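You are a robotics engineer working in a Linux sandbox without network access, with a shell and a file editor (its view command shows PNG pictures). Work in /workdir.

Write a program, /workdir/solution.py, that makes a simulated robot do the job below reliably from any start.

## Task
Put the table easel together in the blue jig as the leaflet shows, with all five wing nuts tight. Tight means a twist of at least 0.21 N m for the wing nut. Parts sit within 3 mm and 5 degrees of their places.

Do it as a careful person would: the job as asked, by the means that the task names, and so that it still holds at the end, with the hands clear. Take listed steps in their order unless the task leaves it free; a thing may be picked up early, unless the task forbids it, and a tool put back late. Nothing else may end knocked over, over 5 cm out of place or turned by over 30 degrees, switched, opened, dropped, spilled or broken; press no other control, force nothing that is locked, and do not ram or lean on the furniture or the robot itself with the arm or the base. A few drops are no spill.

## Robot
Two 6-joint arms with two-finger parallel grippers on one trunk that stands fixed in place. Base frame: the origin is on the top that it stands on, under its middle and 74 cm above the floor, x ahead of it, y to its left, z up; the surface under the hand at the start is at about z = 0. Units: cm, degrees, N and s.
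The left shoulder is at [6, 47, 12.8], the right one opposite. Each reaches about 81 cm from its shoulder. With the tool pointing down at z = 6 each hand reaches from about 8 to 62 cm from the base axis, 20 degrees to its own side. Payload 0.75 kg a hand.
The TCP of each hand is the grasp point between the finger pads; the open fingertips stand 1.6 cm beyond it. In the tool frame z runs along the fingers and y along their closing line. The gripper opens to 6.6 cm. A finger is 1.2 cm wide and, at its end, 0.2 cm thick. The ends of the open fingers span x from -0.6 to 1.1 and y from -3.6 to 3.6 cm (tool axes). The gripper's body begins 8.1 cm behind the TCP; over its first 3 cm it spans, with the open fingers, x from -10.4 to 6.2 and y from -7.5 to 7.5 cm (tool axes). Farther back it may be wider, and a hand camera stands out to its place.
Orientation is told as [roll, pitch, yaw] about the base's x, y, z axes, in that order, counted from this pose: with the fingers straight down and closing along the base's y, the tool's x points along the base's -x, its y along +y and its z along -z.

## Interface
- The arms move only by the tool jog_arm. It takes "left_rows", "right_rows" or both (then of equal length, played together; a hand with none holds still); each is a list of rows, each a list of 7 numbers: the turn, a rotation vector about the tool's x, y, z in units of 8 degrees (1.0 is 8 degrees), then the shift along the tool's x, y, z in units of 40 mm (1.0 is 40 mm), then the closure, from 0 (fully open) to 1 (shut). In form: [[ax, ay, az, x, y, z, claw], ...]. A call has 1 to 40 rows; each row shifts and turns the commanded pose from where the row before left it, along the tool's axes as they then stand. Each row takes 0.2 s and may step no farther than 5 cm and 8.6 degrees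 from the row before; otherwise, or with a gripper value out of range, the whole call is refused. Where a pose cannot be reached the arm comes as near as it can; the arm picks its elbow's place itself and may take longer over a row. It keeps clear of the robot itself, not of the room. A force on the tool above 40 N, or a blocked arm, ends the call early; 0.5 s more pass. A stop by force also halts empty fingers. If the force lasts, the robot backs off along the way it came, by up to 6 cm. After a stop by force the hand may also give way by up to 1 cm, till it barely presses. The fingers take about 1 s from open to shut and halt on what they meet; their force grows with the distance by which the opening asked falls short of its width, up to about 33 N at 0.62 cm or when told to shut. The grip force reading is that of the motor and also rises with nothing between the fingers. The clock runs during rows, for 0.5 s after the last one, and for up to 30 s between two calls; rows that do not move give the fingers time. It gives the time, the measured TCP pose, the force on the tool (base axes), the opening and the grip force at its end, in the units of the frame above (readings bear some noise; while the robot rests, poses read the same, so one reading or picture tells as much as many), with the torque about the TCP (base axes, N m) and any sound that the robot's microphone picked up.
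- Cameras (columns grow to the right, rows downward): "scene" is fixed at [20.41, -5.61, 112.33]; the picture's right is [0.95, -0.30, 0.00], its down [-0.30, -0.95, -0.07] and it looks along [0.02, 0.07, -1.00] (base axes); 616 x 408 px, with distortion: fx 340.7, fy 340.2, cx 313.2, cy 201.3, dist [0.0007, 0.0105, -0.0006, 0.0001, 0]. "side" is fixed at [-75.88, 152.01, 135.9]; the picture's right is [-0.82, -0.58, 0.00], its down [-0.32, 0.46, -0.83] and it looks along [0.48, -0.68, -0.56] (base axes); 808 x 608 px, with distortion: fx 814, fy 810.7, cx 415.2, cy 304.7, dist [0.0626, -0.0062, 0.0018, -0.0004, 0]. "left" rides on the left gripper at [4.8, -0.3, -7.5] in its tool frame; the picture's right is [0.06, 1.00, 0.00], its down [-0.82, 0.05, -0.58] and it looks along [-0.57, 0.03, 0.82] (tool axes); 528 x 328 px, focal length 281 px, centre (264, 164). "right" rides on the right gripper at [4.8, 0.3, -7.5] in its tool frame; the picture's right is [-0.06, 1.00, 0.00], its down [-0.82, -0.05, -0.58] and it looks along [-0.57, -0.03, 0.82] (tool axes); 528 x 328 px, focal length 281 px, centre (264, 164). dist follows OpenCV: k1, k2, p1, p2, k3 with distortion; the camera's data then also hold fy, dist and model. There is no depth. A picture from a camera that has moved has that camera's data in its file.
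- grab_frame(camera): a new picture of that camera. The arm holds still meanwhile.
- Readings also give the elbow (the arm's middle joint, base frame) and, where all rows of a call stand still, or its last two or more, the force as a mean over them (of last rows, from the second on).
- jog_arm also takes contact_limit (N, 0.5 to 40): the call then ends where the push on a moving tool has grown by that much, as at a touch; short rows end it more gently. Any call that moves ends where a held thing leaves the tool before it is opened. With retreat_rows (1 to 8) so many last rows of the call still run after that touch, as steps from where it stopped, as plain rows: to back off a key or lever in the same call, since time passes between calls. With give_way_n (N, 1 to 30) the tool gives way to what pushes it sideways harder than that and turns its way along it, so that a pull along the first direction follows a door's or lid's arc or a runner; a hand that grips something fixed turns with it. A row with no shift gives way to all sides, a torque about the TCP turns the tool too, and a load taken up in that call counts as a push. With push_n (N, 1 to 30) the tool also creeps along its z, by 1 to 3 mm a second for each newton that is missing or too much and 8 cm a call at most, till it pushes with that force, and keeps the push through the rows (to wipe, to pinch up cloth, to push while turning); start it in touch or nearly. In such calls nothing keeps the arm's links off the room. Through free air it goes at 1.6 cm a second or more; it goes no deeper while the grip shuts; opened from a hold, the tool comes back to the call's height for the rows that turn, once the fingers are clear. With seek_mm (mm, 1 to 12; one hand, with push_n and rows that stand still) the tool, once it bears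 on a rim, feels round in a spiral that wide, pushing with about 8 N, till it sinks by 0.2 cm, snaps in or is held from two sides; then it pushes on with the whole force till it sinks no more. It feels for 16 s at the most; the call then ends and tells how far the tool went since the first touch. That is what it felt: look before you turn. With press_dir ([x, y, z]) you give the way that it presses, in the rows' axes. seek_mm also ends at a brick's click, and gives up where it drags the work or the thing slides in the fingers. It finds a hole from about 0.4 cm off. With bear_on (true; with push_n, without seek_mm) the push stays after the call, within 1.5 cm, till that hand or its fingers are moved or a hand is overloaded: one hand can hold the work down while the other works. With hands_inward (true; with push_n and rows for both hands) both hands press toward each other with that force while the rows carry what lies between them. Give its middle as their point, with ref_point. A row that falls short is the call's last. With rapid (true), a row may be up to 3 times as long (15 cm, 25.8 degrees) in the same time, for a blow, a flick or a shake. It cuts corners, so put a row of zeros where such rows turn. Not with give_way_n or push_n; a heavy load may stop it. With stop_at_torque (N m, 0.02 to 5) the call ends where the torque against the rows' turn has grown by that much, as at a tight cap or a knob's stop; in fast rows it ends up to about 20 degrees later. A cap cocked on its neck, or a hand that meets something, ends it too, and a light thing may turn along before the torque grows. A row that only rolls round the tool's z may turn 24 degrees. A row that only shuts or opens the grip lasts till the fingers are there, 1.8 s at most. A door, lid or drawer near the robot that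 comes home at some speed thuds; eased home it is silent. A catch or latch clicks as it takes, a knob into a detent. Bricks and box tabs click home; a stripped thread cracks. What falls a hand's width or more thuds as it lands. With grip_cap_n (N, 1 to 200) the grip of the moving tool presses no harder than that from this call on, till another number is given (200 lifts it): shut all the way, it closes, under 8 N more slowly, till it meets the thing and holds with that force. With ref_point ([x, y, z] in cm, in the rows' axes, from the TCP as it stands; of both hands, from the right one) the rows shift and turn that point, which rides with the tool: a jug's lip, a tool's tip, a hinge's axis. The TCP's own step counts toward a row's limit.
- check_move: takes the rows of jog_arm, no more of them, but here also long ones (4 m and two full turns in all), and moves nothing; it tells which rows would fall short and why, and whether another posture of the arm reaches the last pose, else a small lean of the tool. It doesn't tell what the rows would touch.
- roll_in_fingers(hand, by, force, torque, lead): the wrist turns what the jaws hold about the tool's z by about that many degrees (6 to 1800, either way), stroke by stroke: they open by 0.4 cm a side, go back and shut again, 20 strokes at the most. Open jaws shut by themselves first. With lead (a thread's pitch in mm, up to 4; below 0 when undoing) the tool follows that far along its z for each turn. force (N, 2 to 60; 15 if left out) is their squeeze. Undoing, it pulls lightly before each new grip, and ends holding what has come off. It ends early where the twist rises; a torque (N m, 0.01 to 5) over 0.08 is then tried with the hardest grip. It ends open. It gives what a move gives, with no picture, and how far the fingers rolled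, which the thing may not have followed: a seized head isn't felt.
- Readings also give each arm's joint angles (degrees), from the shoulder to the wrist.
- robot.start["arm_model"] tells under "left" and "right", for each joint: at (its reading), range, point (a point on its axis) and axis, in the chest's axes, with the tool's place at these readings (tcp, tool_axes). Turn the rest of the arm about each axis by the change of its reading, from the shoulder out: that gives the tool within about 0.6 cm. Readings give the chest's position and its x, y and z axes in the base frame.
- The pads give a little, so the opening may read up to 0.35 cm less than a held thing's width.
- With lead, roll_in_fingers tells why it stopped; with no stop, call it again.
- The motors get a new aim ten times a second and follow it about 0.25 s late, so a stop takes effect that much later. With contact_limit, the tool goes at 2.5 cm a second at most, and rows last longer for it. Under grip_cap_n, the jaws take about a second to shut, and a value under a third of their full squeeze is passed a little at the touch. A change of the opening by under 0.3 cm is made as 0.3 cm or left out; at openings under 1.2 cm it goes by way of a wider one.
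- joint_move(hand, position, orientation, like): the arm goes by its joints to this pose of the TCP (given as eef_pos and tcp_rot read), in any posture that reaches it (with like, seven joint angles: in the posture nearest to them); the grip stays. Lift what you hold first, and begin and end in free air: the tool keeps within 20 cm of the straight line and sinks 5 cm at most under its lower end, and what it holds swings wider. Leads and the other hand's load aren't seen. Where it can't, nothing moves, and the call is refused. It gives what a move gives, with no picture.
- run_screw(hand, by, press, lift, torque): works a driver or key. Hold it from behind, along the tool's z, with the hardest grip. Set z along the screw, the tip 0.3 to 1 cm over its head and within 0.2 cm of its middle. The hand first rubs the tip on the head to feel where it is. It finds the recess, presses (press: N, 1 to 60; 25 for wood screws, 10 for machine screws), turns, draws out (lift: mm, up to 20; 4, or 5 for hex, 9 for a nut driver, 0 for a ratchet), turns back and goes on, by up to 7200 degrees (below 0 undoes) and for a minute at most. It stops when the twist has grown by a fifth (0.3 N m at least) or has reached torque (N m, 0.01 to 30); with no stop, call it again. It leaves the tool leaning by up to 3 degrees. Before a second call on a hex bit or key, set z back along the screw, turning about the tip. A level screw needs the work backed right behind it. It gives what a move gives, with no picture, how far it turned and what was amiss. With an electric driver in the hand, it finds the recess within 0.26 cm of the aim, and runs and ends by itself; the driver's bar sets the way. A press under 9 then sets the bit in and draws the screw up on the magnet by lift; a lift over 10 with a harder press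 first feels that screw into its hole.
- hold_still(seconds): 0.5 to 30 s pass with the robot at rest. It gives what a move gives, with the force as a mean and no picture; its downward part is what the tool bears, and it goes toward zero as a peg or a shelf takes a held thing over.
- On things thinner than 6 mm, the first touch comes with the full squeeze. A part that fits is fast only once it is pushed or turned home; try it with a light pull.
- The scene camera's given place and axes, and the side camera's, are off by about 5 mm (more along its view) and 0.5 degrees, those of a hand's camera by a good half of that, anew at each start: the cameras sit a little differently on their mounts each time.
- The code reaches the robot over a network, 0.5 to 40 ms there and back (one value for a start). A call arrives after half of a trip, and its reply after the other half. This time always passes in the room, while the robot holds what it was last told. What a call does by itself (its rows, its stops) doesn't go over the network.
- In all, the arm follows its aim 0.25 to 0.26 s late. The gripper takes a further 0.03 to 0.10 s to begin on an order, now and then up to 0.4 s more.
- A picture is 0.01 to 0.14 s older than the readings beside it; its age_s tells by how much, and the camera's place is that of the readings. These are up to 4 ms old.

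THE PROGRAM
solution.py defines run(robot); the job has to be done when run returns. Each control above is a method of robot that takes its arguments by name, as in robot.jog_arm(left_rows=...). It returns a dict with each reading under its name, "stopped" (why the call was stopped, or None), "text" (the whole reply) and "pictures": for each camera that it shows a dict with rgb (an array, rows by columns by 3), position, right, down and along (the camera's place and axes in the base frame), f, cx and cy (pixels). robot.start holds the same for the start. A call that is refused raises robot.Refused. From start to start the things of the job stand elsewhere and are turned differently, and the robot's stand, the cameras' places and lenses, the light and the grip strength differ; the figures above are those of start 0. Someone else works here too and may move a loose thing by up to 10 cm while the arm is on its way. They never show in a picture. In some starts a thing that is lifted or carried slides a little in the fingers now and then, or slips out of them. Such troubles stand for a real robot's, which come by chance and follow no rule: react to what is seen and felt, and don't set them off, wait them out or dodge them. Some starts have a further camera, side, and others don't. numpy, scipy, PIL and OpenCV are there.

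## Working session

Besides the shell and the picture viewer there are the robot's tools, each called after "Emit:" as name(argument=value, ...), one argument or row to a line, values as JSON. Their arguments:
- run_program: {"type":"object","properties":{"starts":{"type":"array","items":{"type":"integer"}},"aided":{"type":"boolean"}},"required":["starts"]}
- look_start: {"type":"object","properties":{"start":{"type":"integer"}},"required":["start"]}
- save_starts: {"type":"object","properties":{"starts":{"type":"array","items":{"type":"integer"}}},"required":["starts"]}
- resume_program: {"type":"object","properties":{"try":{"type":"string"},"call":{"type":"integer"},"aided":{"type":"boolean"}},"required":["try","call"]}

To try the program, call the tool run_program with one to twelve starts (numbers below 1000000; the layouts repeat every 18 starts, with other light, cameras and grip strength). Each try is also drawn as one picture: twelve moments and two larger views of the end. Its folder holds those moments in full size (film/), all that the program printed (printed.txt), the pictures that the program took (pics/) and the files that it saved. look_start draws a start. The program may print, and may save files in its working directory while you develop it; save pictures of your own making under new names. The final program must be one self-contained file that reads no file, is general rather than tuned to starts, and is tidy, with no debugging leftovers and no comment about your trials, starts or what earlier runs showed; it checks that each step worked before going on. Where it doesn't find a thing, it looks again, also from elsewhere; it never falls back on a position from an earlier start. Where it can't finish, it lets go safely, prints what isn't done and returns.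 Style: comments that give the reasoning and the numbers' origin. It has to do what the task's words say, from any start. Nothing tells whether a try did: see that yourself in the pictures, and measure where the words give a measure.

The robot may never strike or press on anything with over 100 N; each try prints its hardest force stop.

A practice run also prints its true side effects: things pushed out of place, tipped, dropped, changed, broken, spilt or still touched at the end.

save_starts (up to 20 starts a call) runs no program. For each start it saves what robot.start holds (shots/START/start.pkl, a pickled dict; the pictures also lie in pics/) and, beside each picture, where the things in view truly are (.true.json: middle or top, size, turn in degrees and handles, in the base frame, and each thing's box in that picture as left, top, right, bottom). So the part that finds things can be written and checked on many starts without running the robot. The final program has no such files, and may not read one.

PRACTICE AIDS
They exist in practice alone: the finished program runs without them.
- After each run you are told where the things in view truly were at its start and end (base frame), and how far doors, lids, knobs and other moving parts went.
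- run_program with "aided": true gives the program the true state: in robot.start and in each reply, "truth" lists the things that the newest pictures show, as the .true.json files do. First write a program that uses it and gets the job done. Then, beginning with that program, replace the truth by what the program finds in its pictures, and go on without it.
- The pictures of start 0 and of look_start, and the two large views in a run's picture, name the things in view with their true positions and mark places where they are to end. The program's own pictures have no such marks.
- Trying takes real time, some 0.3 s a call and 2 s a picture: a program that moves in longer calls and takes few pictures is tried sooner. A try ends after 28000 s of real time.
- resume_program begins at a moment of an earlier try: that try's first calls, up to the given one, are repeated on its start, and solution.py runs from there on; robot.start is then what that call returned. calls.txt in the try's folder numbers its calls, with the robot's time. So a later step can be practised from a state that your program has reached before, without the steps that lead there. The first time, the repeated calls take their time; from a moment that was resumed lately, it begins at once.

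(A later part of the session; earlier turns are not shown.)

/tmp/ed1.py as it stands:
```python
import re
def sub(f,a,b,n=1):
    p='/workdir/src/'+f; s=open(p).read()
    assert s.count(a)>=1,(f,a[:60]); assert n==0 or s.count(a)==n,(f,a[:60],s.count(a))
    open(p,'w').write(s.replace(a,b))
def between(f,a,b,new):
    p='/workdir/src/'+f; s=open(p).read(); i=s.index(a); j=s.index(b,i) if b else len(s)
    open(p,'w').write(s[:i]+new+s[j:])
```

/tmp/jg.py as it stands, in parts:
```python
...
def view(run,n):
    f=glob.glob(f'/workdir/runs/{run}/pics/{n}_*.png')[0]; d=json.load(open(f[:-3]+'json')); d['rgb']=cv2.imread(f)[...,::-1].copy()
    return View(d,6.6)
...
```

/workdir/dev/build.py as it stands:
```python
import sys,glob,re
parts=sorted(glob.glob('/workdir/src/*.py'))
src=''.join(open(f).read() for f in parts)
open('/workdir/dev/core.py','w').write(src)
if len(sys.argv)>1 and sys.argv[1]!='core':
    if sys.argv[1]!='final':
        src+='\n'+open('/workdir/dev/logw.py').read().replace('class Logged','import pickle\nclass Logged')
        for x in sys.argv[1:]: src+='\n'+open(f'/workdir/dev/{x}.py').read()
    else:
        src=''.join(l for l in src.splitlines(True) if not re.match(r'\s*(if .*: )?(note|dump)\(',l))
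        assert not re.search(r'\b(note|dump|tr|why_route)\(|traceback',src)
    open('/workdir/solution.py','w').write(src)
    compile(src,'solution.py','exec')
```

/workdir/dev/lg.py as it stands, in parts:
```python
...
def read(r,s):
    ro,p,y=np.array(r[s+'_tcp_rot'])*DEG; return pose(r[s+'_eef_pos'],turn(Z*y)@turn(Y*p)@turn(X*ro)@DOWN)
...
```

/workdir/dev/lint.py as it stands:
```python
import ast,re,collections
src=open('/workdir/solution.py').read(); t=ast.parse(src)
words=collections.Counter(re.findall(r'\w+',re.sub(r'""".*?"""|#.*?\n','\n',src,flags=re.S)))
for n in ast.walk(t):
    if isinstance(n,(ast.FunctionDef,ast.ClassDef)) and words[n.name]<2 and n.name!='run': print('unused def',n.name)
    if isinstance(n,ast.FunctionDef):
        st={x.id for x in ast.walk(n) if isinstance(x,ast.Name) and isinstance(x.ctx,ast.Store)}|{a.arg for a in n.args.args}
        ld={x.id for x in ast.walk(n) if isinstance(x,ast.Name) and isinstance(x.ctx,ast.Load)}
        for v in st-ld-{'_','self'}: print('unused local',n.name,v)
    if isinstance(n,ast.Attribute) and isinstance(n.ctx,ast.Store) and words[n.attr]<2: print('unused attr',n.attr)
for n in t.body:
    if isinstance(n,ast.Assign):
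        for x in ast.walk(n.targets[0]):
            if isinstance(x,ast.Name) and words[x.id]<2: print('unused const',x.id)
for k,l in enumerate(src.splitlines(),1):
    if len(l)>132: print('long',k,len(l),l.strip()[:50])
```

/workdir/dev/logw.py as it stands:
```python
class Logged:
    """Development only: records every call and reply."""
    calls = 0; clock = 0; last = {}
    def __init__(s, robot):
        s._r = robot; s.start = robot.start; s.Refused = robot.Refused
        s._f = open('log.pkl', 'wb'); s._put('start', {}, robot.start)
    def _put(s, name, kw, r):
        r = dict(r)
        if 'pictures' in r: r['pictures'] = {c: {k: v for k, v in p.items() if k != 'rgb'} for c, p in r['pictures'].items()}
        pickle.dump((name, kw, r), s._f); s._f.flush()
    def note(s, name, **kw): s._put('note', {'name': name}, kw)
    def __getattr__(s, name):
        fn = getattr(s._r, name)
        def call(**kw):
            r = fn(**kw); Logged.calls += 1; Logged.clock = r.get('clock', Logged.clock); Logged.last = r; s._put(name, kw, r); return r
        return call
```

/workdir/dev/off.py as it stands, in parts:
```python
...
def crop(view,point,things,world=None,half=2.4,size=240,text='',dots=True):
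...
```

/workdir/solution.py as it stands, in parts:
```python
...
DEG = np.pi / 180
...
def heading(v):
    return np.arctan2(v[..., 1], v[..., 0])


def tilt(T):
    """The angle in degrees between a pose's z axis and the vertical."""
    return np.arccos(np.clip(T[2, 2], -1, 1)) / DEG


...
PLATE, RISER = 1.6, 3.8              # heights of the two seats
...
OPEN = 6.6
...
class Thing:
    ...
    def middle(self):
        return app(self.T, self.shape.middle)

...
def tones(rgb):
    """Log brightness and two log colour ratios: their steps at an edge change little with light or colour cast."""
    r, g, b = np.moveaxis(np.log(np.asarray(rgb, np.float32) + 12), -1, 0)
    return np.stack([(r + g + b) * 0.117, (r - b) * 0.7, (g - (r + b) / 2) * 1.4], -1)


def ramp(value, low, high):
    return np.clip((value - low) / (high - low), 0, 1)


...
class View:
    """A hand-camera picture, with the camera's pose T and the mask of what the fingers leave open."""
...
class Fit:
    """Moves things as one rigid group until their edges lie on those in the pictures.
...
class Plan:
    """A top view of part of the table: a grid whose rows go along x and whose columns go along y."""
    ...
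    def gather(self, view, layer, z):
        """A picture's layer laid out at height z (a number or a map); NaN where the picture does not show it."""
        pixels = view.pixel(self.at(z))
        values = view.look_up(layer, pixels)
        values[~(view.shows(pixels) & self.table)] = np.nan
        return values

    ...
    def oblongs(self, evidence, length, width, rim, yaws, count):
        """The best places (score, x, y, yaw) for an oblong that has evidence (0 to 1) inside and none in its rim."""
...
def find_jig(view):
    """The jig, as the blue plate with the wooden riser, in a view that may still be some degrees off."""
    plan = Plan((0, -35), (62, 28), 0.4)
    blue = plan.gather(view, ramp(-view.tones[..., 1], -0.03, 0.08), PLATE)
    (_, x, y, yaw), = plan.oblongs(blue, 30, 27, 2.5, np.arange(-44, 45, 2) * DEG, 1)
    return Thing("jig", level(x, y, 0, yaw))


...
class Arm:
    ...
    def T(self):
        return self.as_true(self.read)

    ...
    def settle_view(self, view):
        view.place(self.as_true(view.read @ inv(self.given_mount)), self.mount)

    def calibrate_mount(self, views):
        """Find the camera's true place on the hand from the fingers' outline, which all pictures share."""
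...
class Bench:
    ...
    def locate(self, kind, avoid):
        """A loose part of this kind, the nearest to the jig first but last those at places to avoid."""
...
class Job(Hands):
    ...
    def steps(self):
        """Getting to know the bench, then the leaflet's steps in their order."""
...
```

View /workdir/v/s320.png

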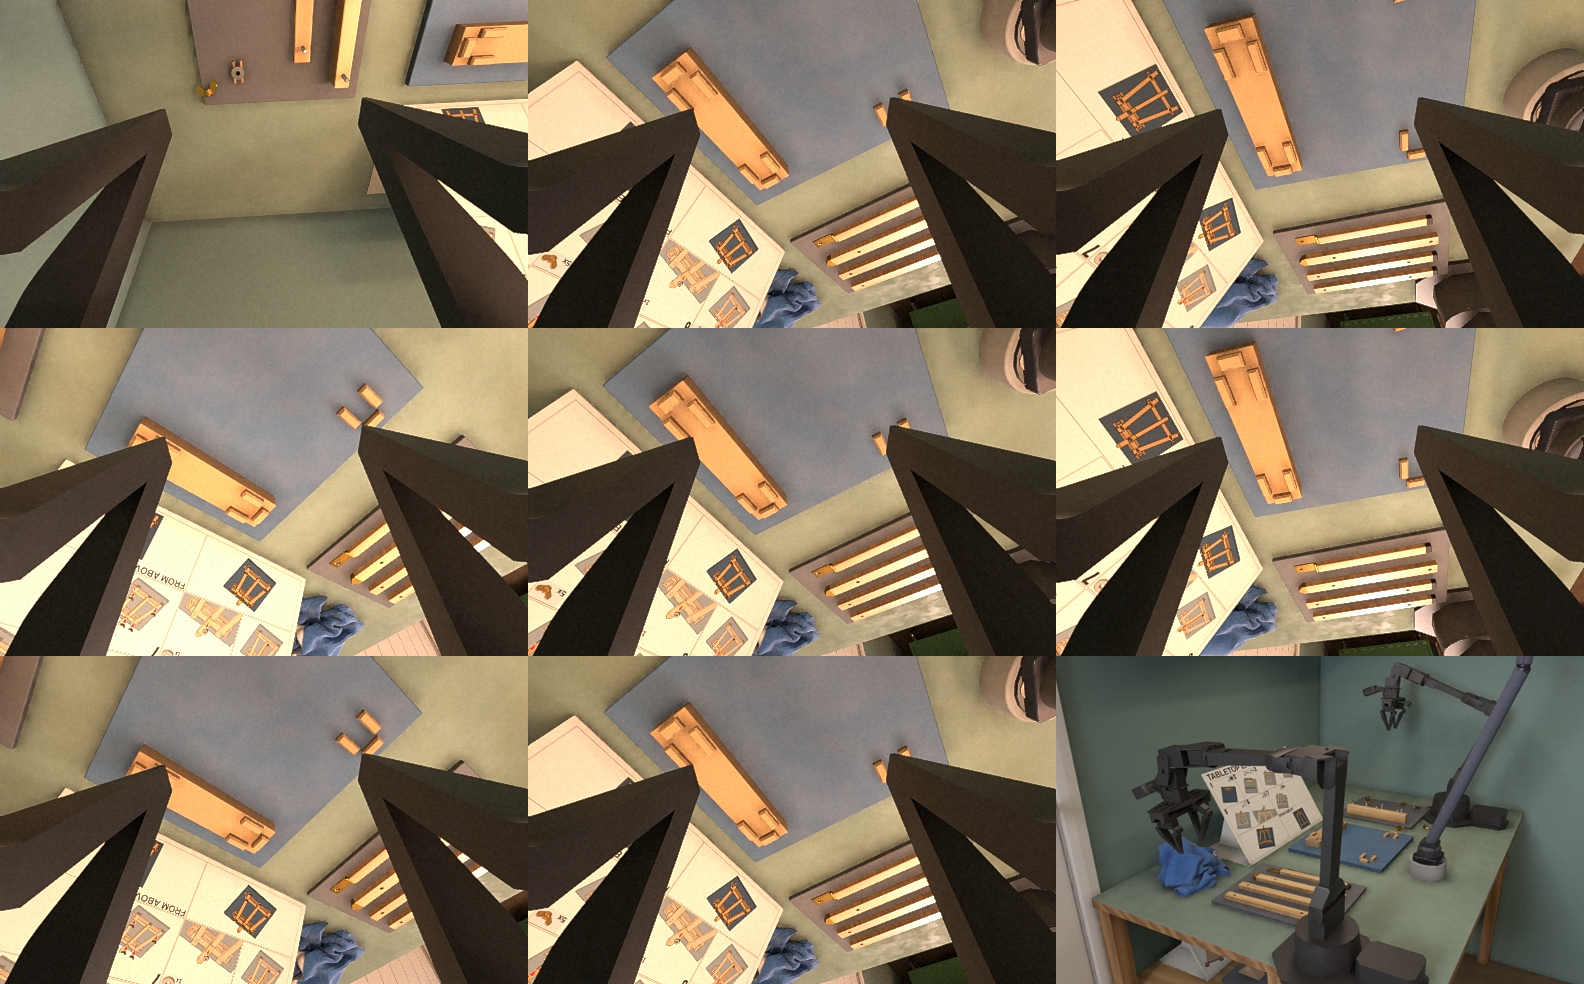

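```bash
cd /workdir; grep -n "^def tones" -A10 solution.py; grep -n "^class Fit" -A108 solution.py; grep -n "^def ramp" -A4 solution.py; grep -n "BLUE\b" solution.py | head -20; cat > /tmp/t53.py <<'EOF'
import sys,json,glob,numpy as np
sys.path.insert(0,'/workdir')
from solution import *
from PIL import Image
import pickle
class Rb: start=pickle.load(open('/workdir/shots/14/start.pkl','rb'))
b=Job(Rb); a=b.right
def load(p):
    d=json.load(open(p[:-3]+'json')); d['rgb']=np.array(Image.open(p).convert('RGB'))
    v=View(d,OPEN); a.settle_view(v); return v
for p in sorted(glob.glob('/workdir/runs/051_start320/pics/0[0-9][0-9]_right.png'))[1:]:
    v=load(p); a.calibrate_mount([v]); seen=find_jig(v); T0=seen.T.copy()
    fit=Fit([(v,seen)],[],(2,2,2,4,4,4),(20,16,12,10,8,6,4,3,2,2))
    print(p[-13:],T0[:2,3].round(1),round(heading(T0[:3,0])/DEG),seen.T[:3,3].round(1),round(fit.score,2),fit.count,np.percentile(v.tones[v.open,1],[2,10,50,90]).round(2))
EOF
timeout 60 python /tmp/t53.py
```

```text
377:def tones(rgb):
378-    """Log brightness and two log colour ratios: their steps at an edge change little with light or colour cast."""
379-    r, g, b = np.moveaxis(np.log(np.asarray(rgb, np.float32) + 12), -1, 0)
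380-    return np.stack([(r + g + b) * 0.117, (r - b) * 0.7, (g - (r + b) / 2) * 1.4], -1)
381-
382-
383-def ramp(value, low, high):
384-    return np.clip((value - low) / (high - low), 0, 1)
385-
386-
387-TONES = tones(COLOURS)
513:class Fit:
514-    """Moves things as one rigid group until their edges lie on those in the pictures.
515-
516-    pairs lists (view, thing); doubt gives the prior's deviations, three in cm
517-    and three in degrees, about the first thing's middle and along the given
518-    axes; radii are the search widths in pixels, round by round. Afterwards
519-    score is the share of the outline that was found in place, marks the same for
520-    its telling parts, count the number of its points, and information the
521-    inverse covariance of the group's pose."""
522-
523-    def __init__(self, pairs, world, doubt, radii=(6, 4, 3, 2, 2), axes=np.eye(3)):
524-        things = list({id(thing): thing for _, thing in pairs}.values())
525-        frame = np.kron(np.eye(2), axes)
526-        prior = frame @ np.diag(1 / (np.array(doubt) * [1, 1, 1, DEG, DEG, DEG]) ** 2) @ frame.T
527-        gone, first = np.zeros(6), 0
528-        self.score, self.marks, self.count, self.information = 0.0, 0.0, 0, prior
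529-        for k, radius in enumerate(radii):
530-            if k % 2 == 0:
531-                self.outlines = [Outline(view, thing, world) for view, thing in pairs]
532-                self.outlines = [outline for outline in self.outlines if len(outline.points)]
533-            if not self.outlines:
534-                return
535-            miss, weight, gradient, points = map(np.concatenate, zip(*(o.measure(radius) for o in self.outlines)))
536-            clear = ~np.concatenate([o.plain for o in self.outlines])
537-            first = first or clear.sum()
538-            pivot = things[0].middle
539-            J = np.hstack([gradient, np.cross(points - pivot, gradient)])
540-            step = np.zeros(6)
541-            for _ in range(5):
542-                # Neighbouring points share their errors, so each counts for a third.
543-                robust = weight / (1 + ((miss - J @ step) * 4 / radius) ** 2) / 3
544-                self.information = prior + (J.T * robust) @ J
545-                step = np.linalg.solve(self.information, (J.T * robust) @ miss - prior @ gone)
546-            gone += step
547-            for thing in things:
548-                thing.T = moved(thing.T, step, pivot)
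549-        marks = clear & np.concatenate([o.mark for o in self.outlines])
550-        found = (weight > 0.25) & (abs(miss - J @ step) < 1)
551-        # A thing must not gain by sinking into another and hiding what does not fit.
552-        self.count = max(1, clear.sum(), 0.75 * first)
553-        self.score, self.marks = found[clear].sum() / self.count, found[marks].sum() / max(1, marks.sum())
554-
555-
556-# ------------------------------------------------------------------ finding things
557-
558-class Plan:
559-    """A top view of part of the table: a grid whose rows go along x and whose columns go along y."""
560-
561-    def __init__(self, low, high, cell, room=None):
562-        self.low, self.high, self.cell = low, high, cell
563-        self.grid = np.stack(np.meshgrid(*(np.arange(a, b, cell, float) for a, b in zip(low, high)), indexing="ij"), -1)
564-        self.table = room.on_table(self.at(0)) if room else True
565-
566-    def covers(self, point):
567-        return bool((point[:2] > self.low).all() and (point[:2] < self.high).all())
568-
569-    def at(self, z):
570-        return np.dstack([self.grid, np.broadcast_to(z, self.grid.shape[:2])])
571-
572-    def gather(self, view, layer, z):
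573-        """A picture's layer laid out at height z (a number or a map); NaN where the picture does not show it."""
574-        pixels = view.pixel(self.at(z))
575-        values = view.look_up(layer, pixels)
576-        values[~(view.shows(pixels) & self.table)] = np.nan
577-        return values
578-
579-    def blend(self, views, layers, z):
580-        """The mean of the views' layers at height z; NaN where none shows it."""
581-        maps = np.array([self.gather(view, layer, z) for view, layer in zip(views, layers)])
582-        count = np.isfinite(maps).sum(0)
583-        return np.where(count > 0, np.nansum(maps, 0) / np.maximum(count, 1), np.nan)
584-
585-    def oblongs(self, evidence, length, width, rim, yaws, count):
586-        """The best places (score, x, y, yaw) for an oblong that has evidence (0 to 1) inside and none in its rim."""
587-        signed = np.nan_to_num(2 * evidence - 1).astype(np.float32)
588-        reach = int((np.hypot(length, width) / 2 + 1.5 * rim) / self.cell)
589-        dx, dy = np.mgrid[-reach:reach + 1, -reach:reach + 1] * self.cell
590-        scores = []
591-        for yaw in yaws:
592-            along, across = abs(dx * np.cos(yaw) + dy * np.sin(yaw)), abs(dy * np.cos(yaw) - dx * np.sin(yaw))
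593-            out = np.maximum(along - length / 2, across - width / 2)
594-            inner, outer = (out < 0) & (out > -rim), (out > 0) & (out < rim)
595-            kernel = (inner / inner.sum() - outer / outer.sum()) / 2
596-            scores.append(cv2.filter2D(signed, -1, kernel.astype(np.float32), borderType=cv2.BORDER_CONSTANT))
597-        best, which = np.max(scores, 0), np.argmax(scores, 0)
598-        places = []
599-        for _ in range(count):
600-            cell = np.unravel_index(best.argmax(), best.shape)
601-            yaw = yaws[which[cell]]
602-            places.append((best[cell], *self.grid[cell], yaw))
603-            along, across = np.moveaxis(abs((self.grid - self.grid[cell]) @ turn(Z * yaw)[:2, :2]), -1, 0)
604-            best[(along < length / 2) & (across < width * 0.75)] = -1
605-        return places
606-
607-
608-def find_jig(view):
609-    """The jig, as the blue plate with the wooden riser, in a view that may still be some degrees off."""
610-    plan = Plan((0, -35), (62, 28), 0.4)
611-    blue = plan.gather(view, ramp(-view.tones[..., 1], -0.03, 0.08), PLATE)
612-    (_, x, y, yaw), = plan.oblongs(blue, 30, 27, 2.5, np.arange(-44, 45, 2) * DEG, 1)
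613-    return Thing("jig", level(x, y, 0, yaw))
614-
615-
616-def unexplained(view, world):
617-    """The view's warmth, blanked (NaN) where known wood or brass accounts for it."""
618-    known = np.max([view.cover(thing, (WOOD, BRASS)) for thing in world], 0)
619-    return np.where(cv2.dilate(known, np.ones((5, 5))) > 0, np.nan, view.warmth()).astype(np.float32)
620-
621-
383:def ramp(value, low, high):
384-    return np.clip((value - low) / (high - low), 0, 1)
385-
386-
387-TONES = tones(COLOURS)
151:TABLE, WOOD, BLUE, GREY, BLACK, BRASS, STEEL, HOLE = range(8)
249:    solids = [Solid(box((-15, 15), (-13.5, 13.5), (0.15, PLATE)), BLUE, 0.6),
005_right.png [  9.6 -23.8] -32 [  9.6 -23.8   0. ] 0.0 30 [-0.01  0.02  0.23  0.4 ]
008_right.png [0.4 8.2] 16 [0.1 9.2 0.8] 0.15 45.75 [-0.08  0.03  0.23  0.48]
012_right.png [13.6 19.8] -24 [13.6 19.8  0. ] 0.08 78 [-0.11  0.01  0.22  0.31]
015_right.png [  8.8 -23.4] -32 [  8.7 -23.6  -0. ] 0.0 0 [-0.01  0.02  0.23  0.4 ]
019_right.png [ 17.6 -29.8] -12 [ 17.8 -28.8   0.1] 0.02 54 [-0.08  0.03  0.22  0.47]
022_right.png [13.6 19.8] -24 [13.8 20.1  0.1] 0.05 78 [-0.11  0.01  0.23  0.32]
026_right.png [  8.8 -23.4] -32 [  9.2 -23.6  -0.3] 0.04 52 [-0.01  0.02  0.23  0.4 ]
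```

```bash
cd /workdir; cat > /tmp/e52.py <<'EOF'
exec(open('/tmp/ed1.py').read())
import glob
f=[p.split('/')[-1] for p in glob.glob('/workdir/src/*.py') if 'def find_jig' in open(p).read()][0]
sub(f,'''    plan = Plan((0, -35), (62, 28), 0.4)
    blue = plan.gather(view, ramp(-view.tones[..., 1], -0.03, 0.08), PLATE)
    (_, x, y, yaw), = plan.oblongs(blue, 30, 27, 2.5, np.arange(-44, 45, 2) * DEG, 1)
    return''','''    plan, places = Plan((0, -35), (62, 28), 0.4), []
    # A camera's colour cast can turn the plate grey or the table blue, so other bounds for blue are tried, at a handicap.
    for cast in (0, 0.06, 0.12, 0.18, -0.06):
        blue = plan.gather(view, ramp(cast - view.tones[..., 1], -0.03, 0.08), PLATE)
        (score, *place), = plan.oblongs(blue, 30, 27, 2.5, np.arange(-44, 45, 2) * DEG, 1)
        places.append((score - 0.1 * (cast != 0), *place))
    _, x, y, yaw = max(places)
    return''')
EOF
python /tmp/e52.py; python dev/build.py final; cp solution.py final_052.py; cp final_051.py solution.py
cat > /tmp/t54.py <<'EOF'
import os; os.environ['OMP_NUM_THREADS']='1'
import sys,json,glob,numpy as np,pickle
sys.path.insert(0,'/workdir')
from final_052 import *
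import final_051 as old
from PIL import Image
cv2.setNumThreads(1)
class Rb: start=pickle.load(open('/workdir/shots/14/start.pkl','rb'))
def one(p):
    b=Job(Rb); a=b.right if 'right' in p else b.left
    d=json.load(open(p[:-3]+'json')); d['rgb']=np.array(Image.open(p).convert('RGB'))
    v=View(d,OPEN); a.settle_view(v); a.calibrate_mount([v]); o=old.find_jig(v); seen=find_jig(v); T0=seen.T.copy()
    same=np.allclose(o.T,T0); fo=None
    if not same: fo=round(Fit([(v,Thing('jig',o.T))],[],(2,2,2,4,4,4),(20,16,12,10,8,6,4,3,2,2)).score,2)
    fit=Fit([(v,seen)],[],(2,2,2,4,4,4),(20,16,12,10,8,6,4,3,2,2))
    return f"{p.split('/')[3][4:]} {p.split('/')[-1][:-4]} {'same' if same else 'DIFF old '+str(fo)} {seen.T[:2,3].round(1)} {fit.score:.2f} p10 {np.percentile(v.tones[v.open,1],10):.2f} med {np.median(v.tones[v.open,1]):.2f}"
num=lambda p:int(p.split('/')[-1].split('_')[0])
P=sorted(glob.glob('/workdir/runs/051_start320/pics/0[0-9][0-9]_right.png'))[1:5]
for r in sorted(glob.glob('/workdir/runs/05[01]_*')+glob.glob('/workdir/runs/048_*'),reverse=True):
    for s in ('right','left'):
        q=sorted([p for p in glob.glob(f'{r}/pics/*_{s}.png') if num(p)>0],key=num)
        if q and '320' not in r: P.append(q[0])
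from multiprocessing import Pool
for s in Pool(2).imap(one,P): print(s,flush=True)
EOF
timeout 50 python /tmp/t54.py
```

```text
start320 005_right DIFF old 0.0 [27.1 -9.2] 0.95 p10 0.02 med 0.23
start320 008_right DIFF old 0.15 [26.8 -9.2] 0.97 p10 0.03 med 0.23
start320 012_right DIFF old 0.08 [27.3 -9.1] 0.93 p10 0.01 med 0.22
start320 015_right DIFF old 0.0 [27.1 -9.2] 0.96 p10 0.02 med 0.23
start324 005_right same [29.9 -2.7] 0.83 p10 -0.16 med 0.07
start324 042_left same [31.5 -0.5] 0.93 p10 -0.20 med 0.06
start323 005_right same [35.7 -0.6] 0.78 p10 -0.14 med 0.08
start323 042_left same [35.2 -1.2] 0.91 p10 -0.22 med 0.04
start322 005_right same [34.2 -7.6] 0.90 p10 -0.12 med 0.10
start322 042_left same [34.2 -7.6] 0.87 p10 -0.18 med 0.07
start321 005_right same [36.  -3.9] 0.74 p10 -0.18 med 0.06
start321 042_left same [36.2 -3.7] 0.87 p10 -0.20 med 0.06
start319 005_right same [36.9 -1.3] 0.88 p10 -0.13 med 0.10
start319 042_left same [35.9 -2.3] 0.90 p10 -0.17 med 0.08
start318 005_right same [30.2 -3.1] 0.87 p10 -0.20 med 0.04
start318 042_left same [32.3 -1.1] 0.91 p10 -0.18 med 0.07
start317 005_right same [30.  -2.2] 0.81 p10 -0.19 med 0.06
start317 042_left same [31.9  0.9] 0.96 p10 -0.22 med 0.06
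start316 005_right same [25.9 -7. ] 0.98 p10 -0.23 med 0.01
start316 042_left same [21.5 -9.8] 0.90 p10 -0.26 med 0.02
start315 005_right same [27.7 -8.5] 0.93 p10 -0.11 med 0.13
start315 042_left same [25.7 -7.1] 0.92 p10 -0.15 med 0.11
start314 005_right same [30.6 -1.2] 0.89 p10 -0.19 med 0.05
start314 042_left same [31.1 -1.4] 0.89 p10 -0.20 med 0.05
start313 005_right same [36.7 -5.6] 0.84 p10 -0.15 med 0.09
start313 042_left same [35.4 -5.4] 0.83 p10 -0.16 med 0.09
start312 005_right same [31.  -3.2] 0.83 p10 -0.20 med 0.03
start312 042_left same [29.3 -2.2] 0.93 p10 -0.22 med 0.04
start311 005_right same [31.4 -2.9] 0.81 p10 -0.15 med 0.08
start311 042_left same [30.1 -0.9] 0.93 p10 -0.16 med 0.10
start310 005_right same [35.7 -1.5] 0.86 p10 -0.18 med 0.06
start310 042_left DIFF old 0.88 [34.5 -2.8] 0.90 p10 -0.27 med -0.03
start309 005_right same [37.2 -8.1] 0.81 p10 -0.12 med 0.12
start309 058_left same [33.8 -5.3] 0.86 p10 -0.18 med 0.08
start308 005_right same [35.7 -5.8] 0.82 p10 -0.18 med 0.06
start308 042_left same [35.8 -5.3] 0.88 p10 -0.18 med 0.07
start307 005_right same [29.9 -2.5] 0.85 p10 -0.20 med 0.02
start307 042_left same [30.3 -2.3] 0.96 p10 -0.18 med 0.08
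start306 005_right same [29.8 -2.8] 0.89 p10 -0.24 med -0.01
start306 042_left same [31.6 -0.4] 0.89 p10 -0.24 med 0.01
start305 005_right same [35.6 -0.5] 0.80 p10 -0.18 med 0.04
start305 042_left same [35.2 -0.9] 0.90 p10 -0.24 med 0.02
start304 005_right same [34.3 -7.4] 0.87 p10 -0.20 med 0.03
start304 042_left same [34.4 -7.6] 0.89 p10 -0.21 med 0.04
start303 005_right same [35.8 -3.9] 0.92 p10 -0.17 med 0.07
start303 042_left same [36.2 -3.8] 0.87 p10 -0.16 med 0.09
start302 005_right same [27.1 -9.3] 0.97 p10 -0.20 med 0.04
start302 042_left same [25.9 -7.7] 0.94 p10 -0.20 med 0.07
start301 005_right same [37.  -1.3] 0.84 p10 -0.14 med 0.08
start301 042_left same [36.1 -2.4] 0.87 p10 -0.27 med -0.01
start300 005_right same [30.1 -3.3] 0.84 p10 -0.14 med 0.10
start300 042_left same [32.1 -1. ] 0.92 p10 -0.20 med 0.05
start299 005_right same [30.  -2.4] 0.84 p10 -0.17 med 0.07
start299 042_left same [32.1  0.8] 0.93 p10 -0.19 med 0.06
start298 005_right same [26.  -7.1] 0.98 p10 -0.21 med 0.04
start298 042_left same [21.3 -9.8] 0.92 p10 -0.23 med 0.04
start297 005_right same [27.7 -8.3] 0.95 p10 -0.15 med 0.10
start297 042_left same [25.7 -7.1] 0.90 p10 -0.15 med 0.11
start296 005_right same [30.6 -1. ] 0.89 p10 -0.11 med 0.12
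start296 042_left same [30.8 -1.2] 0.92 p10 -0.19 med 0.07
start295 005_right same [36.8 -5.7] 0.91 p10 -0.18 med 0.06
start295 042_left same [35.5 -5.4] 0.81 p10 -0.23 med 0.03
```

```bash
cd /workdir; cp final_052.py solution.py; cat >> solution.py <<'EOF'


whole_run = run


def run(robot):
    if "truth" not in robot.start:
        return whole_run(robot)
    import time
    t0, job = time.time(), Job(robot)
    try:
        for name, step, *arguments in job.steps()[:4]:
            step(*arguments)
            print(name, "ok", round(time.time() - t0))
        print("jig", job.jig.T[:2, 3].round(1), "casts", job.right.cast, job.left.cast)
        print([(t.kind, t.middle.round(1).tolist()) for t in job.boards + job.loose])
        for kind in ("washer", "nut"):
            if time.time() - t0 < 270:
                part = job.locate(kind, [])
                print(kind, part.middle.round(1), round(tilt(part.T)), round(time.time() - t0))
    except Exception as trouble:
        print("TROUBLE", repr(trouble))
EOF
python -c "import solution"; grep -n "042_left\|^4[0-9] \|^9[0-9] " runs/051_start323/calls.txt | tail -3
```

```text
97:97 151.0 s jog_arm
98:98 151.9 s jog_arm
99:99 152.0 s grab_frame
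```

Emit:
run_program(
  starts=[320],
  aided=true,
)

```text
start 320: the program ran to its end; ended at 130 s after 77 calls; force stops 0; side effects: none; picture: runs/052_start320/film.png
truly, at the start (base frame, cm): picture ledge middle [28.0, -31.1, 3.8], turned 0.0 degrees; head rail middle [28.0, -36.3, 3.0], turned 0.0 degrees; easel leg middle [25.1, 37.4, 1.7], turned -88.0 degrees; easel leg middle [25.4, 31.8, 1.7], turned -88.0 degrees; easel mast middle [25.7, 26.3, 1.7], turned -88.0 degrees; hinged prop middle [35.8, 21.1, 1.5], turned -88.0 degrees; thick washer middle [37.0, -45.1, 2.1], turned -90.0 degrees; wing nut middle [10.1, -31.9, 0.5], turned -41.0 degrees; wing nut middle [18.5, -46.9, 1.6], turned 44.0 degrees; wing nut middle [39.3, -49.7, 1.6], turned -69.0 degrees; wing nut middle [24.1, -48.3, 1.6], turned -128.0 degrees; wing nut middle [17.4, -25.8, 0.9], turned 5.0 degrees; blue team shirt middle [55.4, 32.1, 3.1], its own corners (two of the hem, then the upper outer ends) [[58.6, 33.2, 0.9], [56.0, 33.9, 0.1], [49.6, 40.7, 0.1], [58.1, 22.1, 0.2]], the middle of its top edge [51.0, 30.4, 0.2], 21% lying open; leg board middle [25.5, 29.0, 0.6], turned -88.0 degrees; rail board middle [28.0, -39.1, 1.0], turned -90.0 degrees; prop leg middle [23.7, 20.6, 1.6], turned to 0.0 degrees (shut 0.0, open 30.0)
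truly, at the end (base frame, cm): picture ledge middle [28.0, -31.1, 3.8], turned 0.0 degrees; head rail middle [28.0, -36.3, 3.0], turned 0.0 degrees; easel leg middle [25.1, 37.4, 1.7], turned -88.0 degrees; easel leg middle [25.4, 31.8, 1.7], turned -88.0 degrees; easel mast middle [25.7, 26.3, 1.7], turned -88.0 degrees; hinged prop middle [35.8, 21.1, 1.5], turned -88.0 degrees; thick washer middle [37.0, -45.1, 2.1], turned -90.0 degrees; wing nut middle [10.1, -31.9, 0.5], turned -41.0 degrees; wing nut middle [18.5, -46.9, 1.6], turned 44.0 degrees; wing nut middle [39.3, -49.7, 1.6], turned -69.0 degrees; wing nut middle [24.1, -48.3, 1.6], turned -128.0 degrees; wing nut middle [17.4, -25.8, 0.9], turned 5.0 degrees; rail board middle [28.0, -39.1, 1.0], turned -90.0 degrees; leg board middle [25.5, 29.0, 0.6], turned -88.0 degrees; easel jig middle [25.5, -6.6, 2.4], turned -90.0 degrees; prop leg middle [23.7, 20.6, 1.6], turned to 0.0 degrees (shut 0.0, open 30.0)
truly, parts that move: prop leg turns from 0 (shut) to 30 (open) degrees: 0 at the start, 0 to 0 on the way, 0 at the end
calibrating the right arm ok 32
looking over the right side ok 67
calibrating the left arm ok 100
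looking over the left side ok 160
jig [25.7 -6.1] casts 0.26794454 0.032116473
[('rail board', [28.7, -38.6, 0.9]), ('leg board', [25.1, 29.4, 0.6]), ('head rail', [28.7, -35.6, 2.9]), ('ledge', [28.6, -30.5, 3.8]), ('lump', [17.5, -25.1, 0.8]), ('lump', [25.0, -47.6, 1.9]), ('lump', [40.5, -48.9, 1.9]), ('lump', [10.5, -31.4, 0.8]), ('lump', [19.0, -46.1, 1.9]), ('leg', [24.6, 37.7, 1.7]), ('leg', [25.0, 32.2, 1.7]), ('prop', [25.5, 21.0, 1.5]), ('mast', [25.3, 26.6, 1.7])]
washer [ 37.9 -44.3   2. ] 0 169
nut [ 18.  -25.5   0.9] 0 179
```

```bash
cd /workdir; cp final_052.py solution.py; python dev/lint.py; diff final_051.py solution.py
```

```text
610,612c610,616
<     plan = Plan((0, -35), (62, 28), 0.4)
<     blue = plan.gather(view, ramp(-view.tones[..., 1], -0.03, 0.08), PLATE)
<     (_, x, y, yaw), = plan.oblongs(blue, 30, 27, 2.5, np.arange(-44, 45, 2) * DEG, 1)
---
>     plan, places = Plan((0, -35), (62, 28), 0.4), []
>     # A camera's colour cast can turn the plate grey or the table blue, so other bounds for blue are tried, at a handicap.
>     for cast in (0, 0.06, 0.12, 0.18, -0.06):
>         blue = plan.gather(view, ramp(cast - view.tones[..., 1], -0.03, 0.08), PLATE)
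>         (score, *place), = plan.oblongs(blue, 30, 27, 2.5, np.arange(-44, 45, 2) * DEG, 1)
>         places.append((score - 0.1 * (cast != 0), *place))
>     _, x, y, yaw = max(places)
```

```bash
cd /workdir; ls runs/051_start324/film | tr '\n' ' '; python - <<'EOF'
from PIL import Image
ims=[Image.open(f'/workdir/runs/051_start{n}/film.png').convert('RGB') for n in (319,321,322,323,324)]
w,h=ims[0].size; print(w,h)
c=[i.crop((0,int(h*.58),w,h)) for i in ims]; s=950/w; cw,ch=950,int(c[0].size[1]*s)
W=Image.new('RGB',(cw*2,ch*3))
for k,i in enumerate(c): W.paste(i.resize((cw,ch)),(cw*(k%2),ch*(k//2)))
W.save('/workdir/v/end051.png')
EOF
cmp solution.py final_052.py && echo clean; python -c "import solution; print(solution.run.__code__.co_firstlineno)"; grep -n "truth\|open(" solution.py; tail -8 solution.py
```

```text
00_0s.png 01_81s.png 02_143s.png 03_275s.png 04_422s.png 05_715s.png 06_880s.png 07_1206s.png 08_1486s.png 09_2033s.png 10_2377s.png 11_2665s.png 1280 1000
clean
2309


def run(robot):
    job = Job(robot)
    job.work()
    job.stand_clear()
    left = [step[0] for step in job.pending()]
    print("Not done: " + ", ".join(left) + "." if left else "The easel is together, with all five nuts tight.")
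```

View /workdir/v/end051.png

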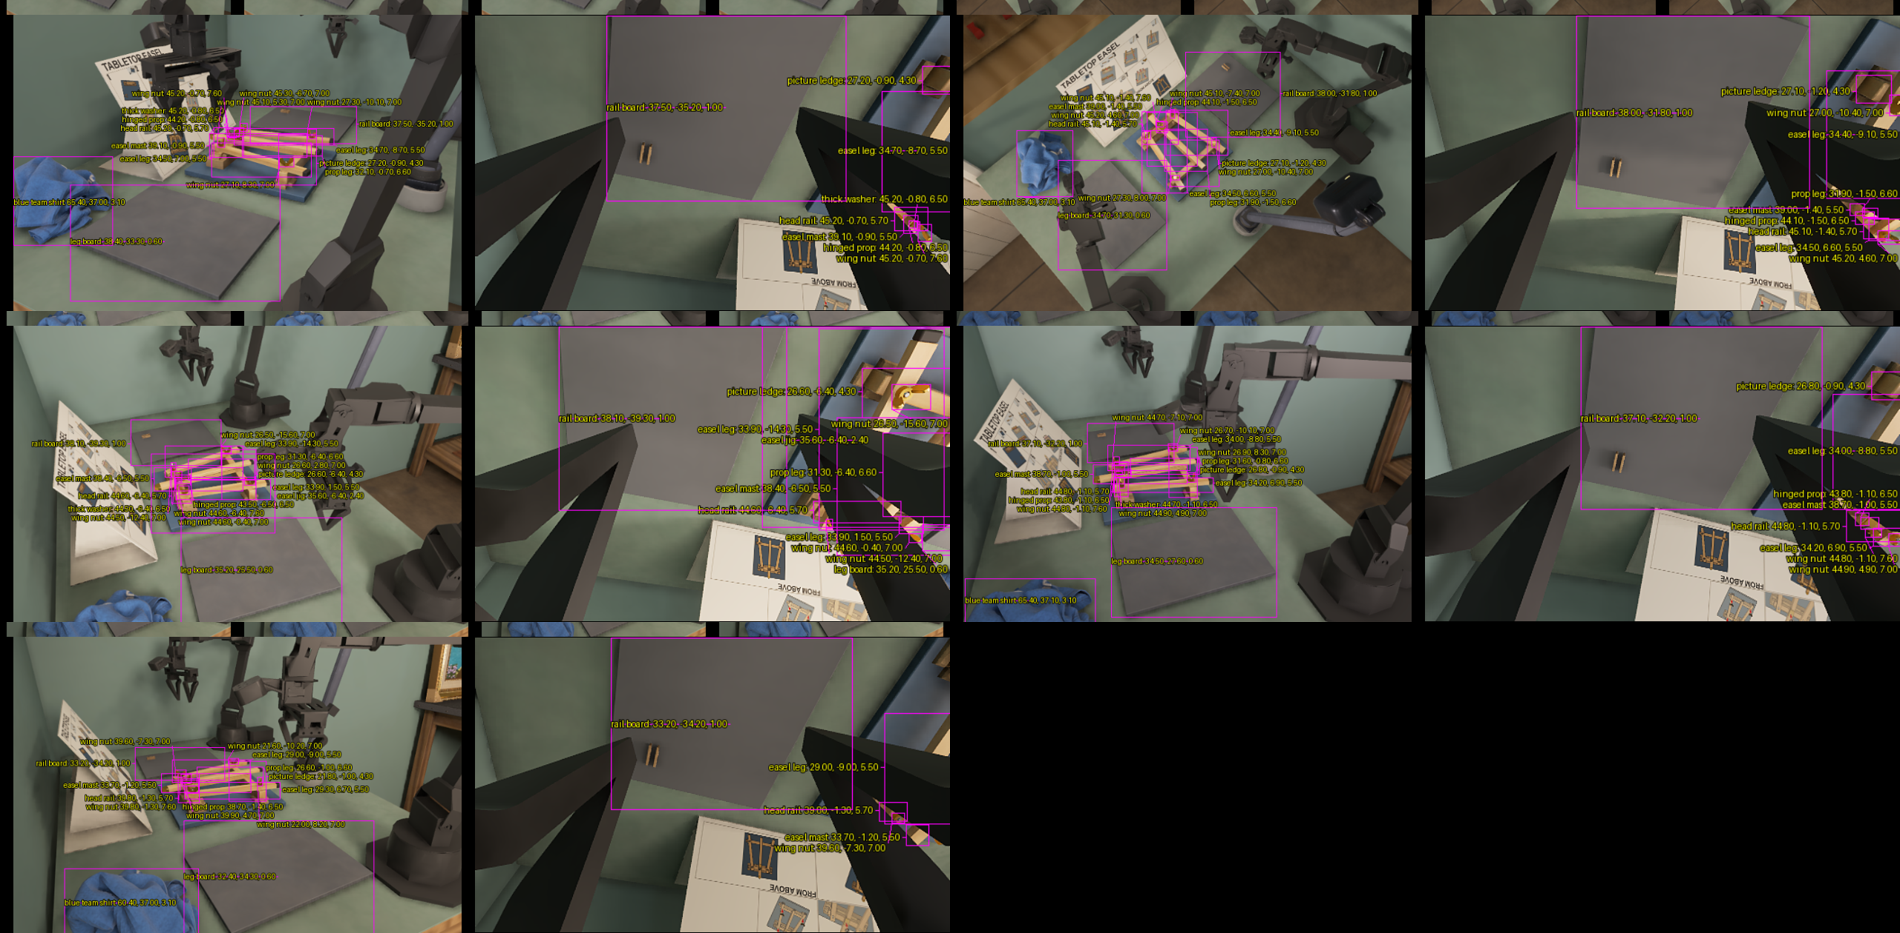

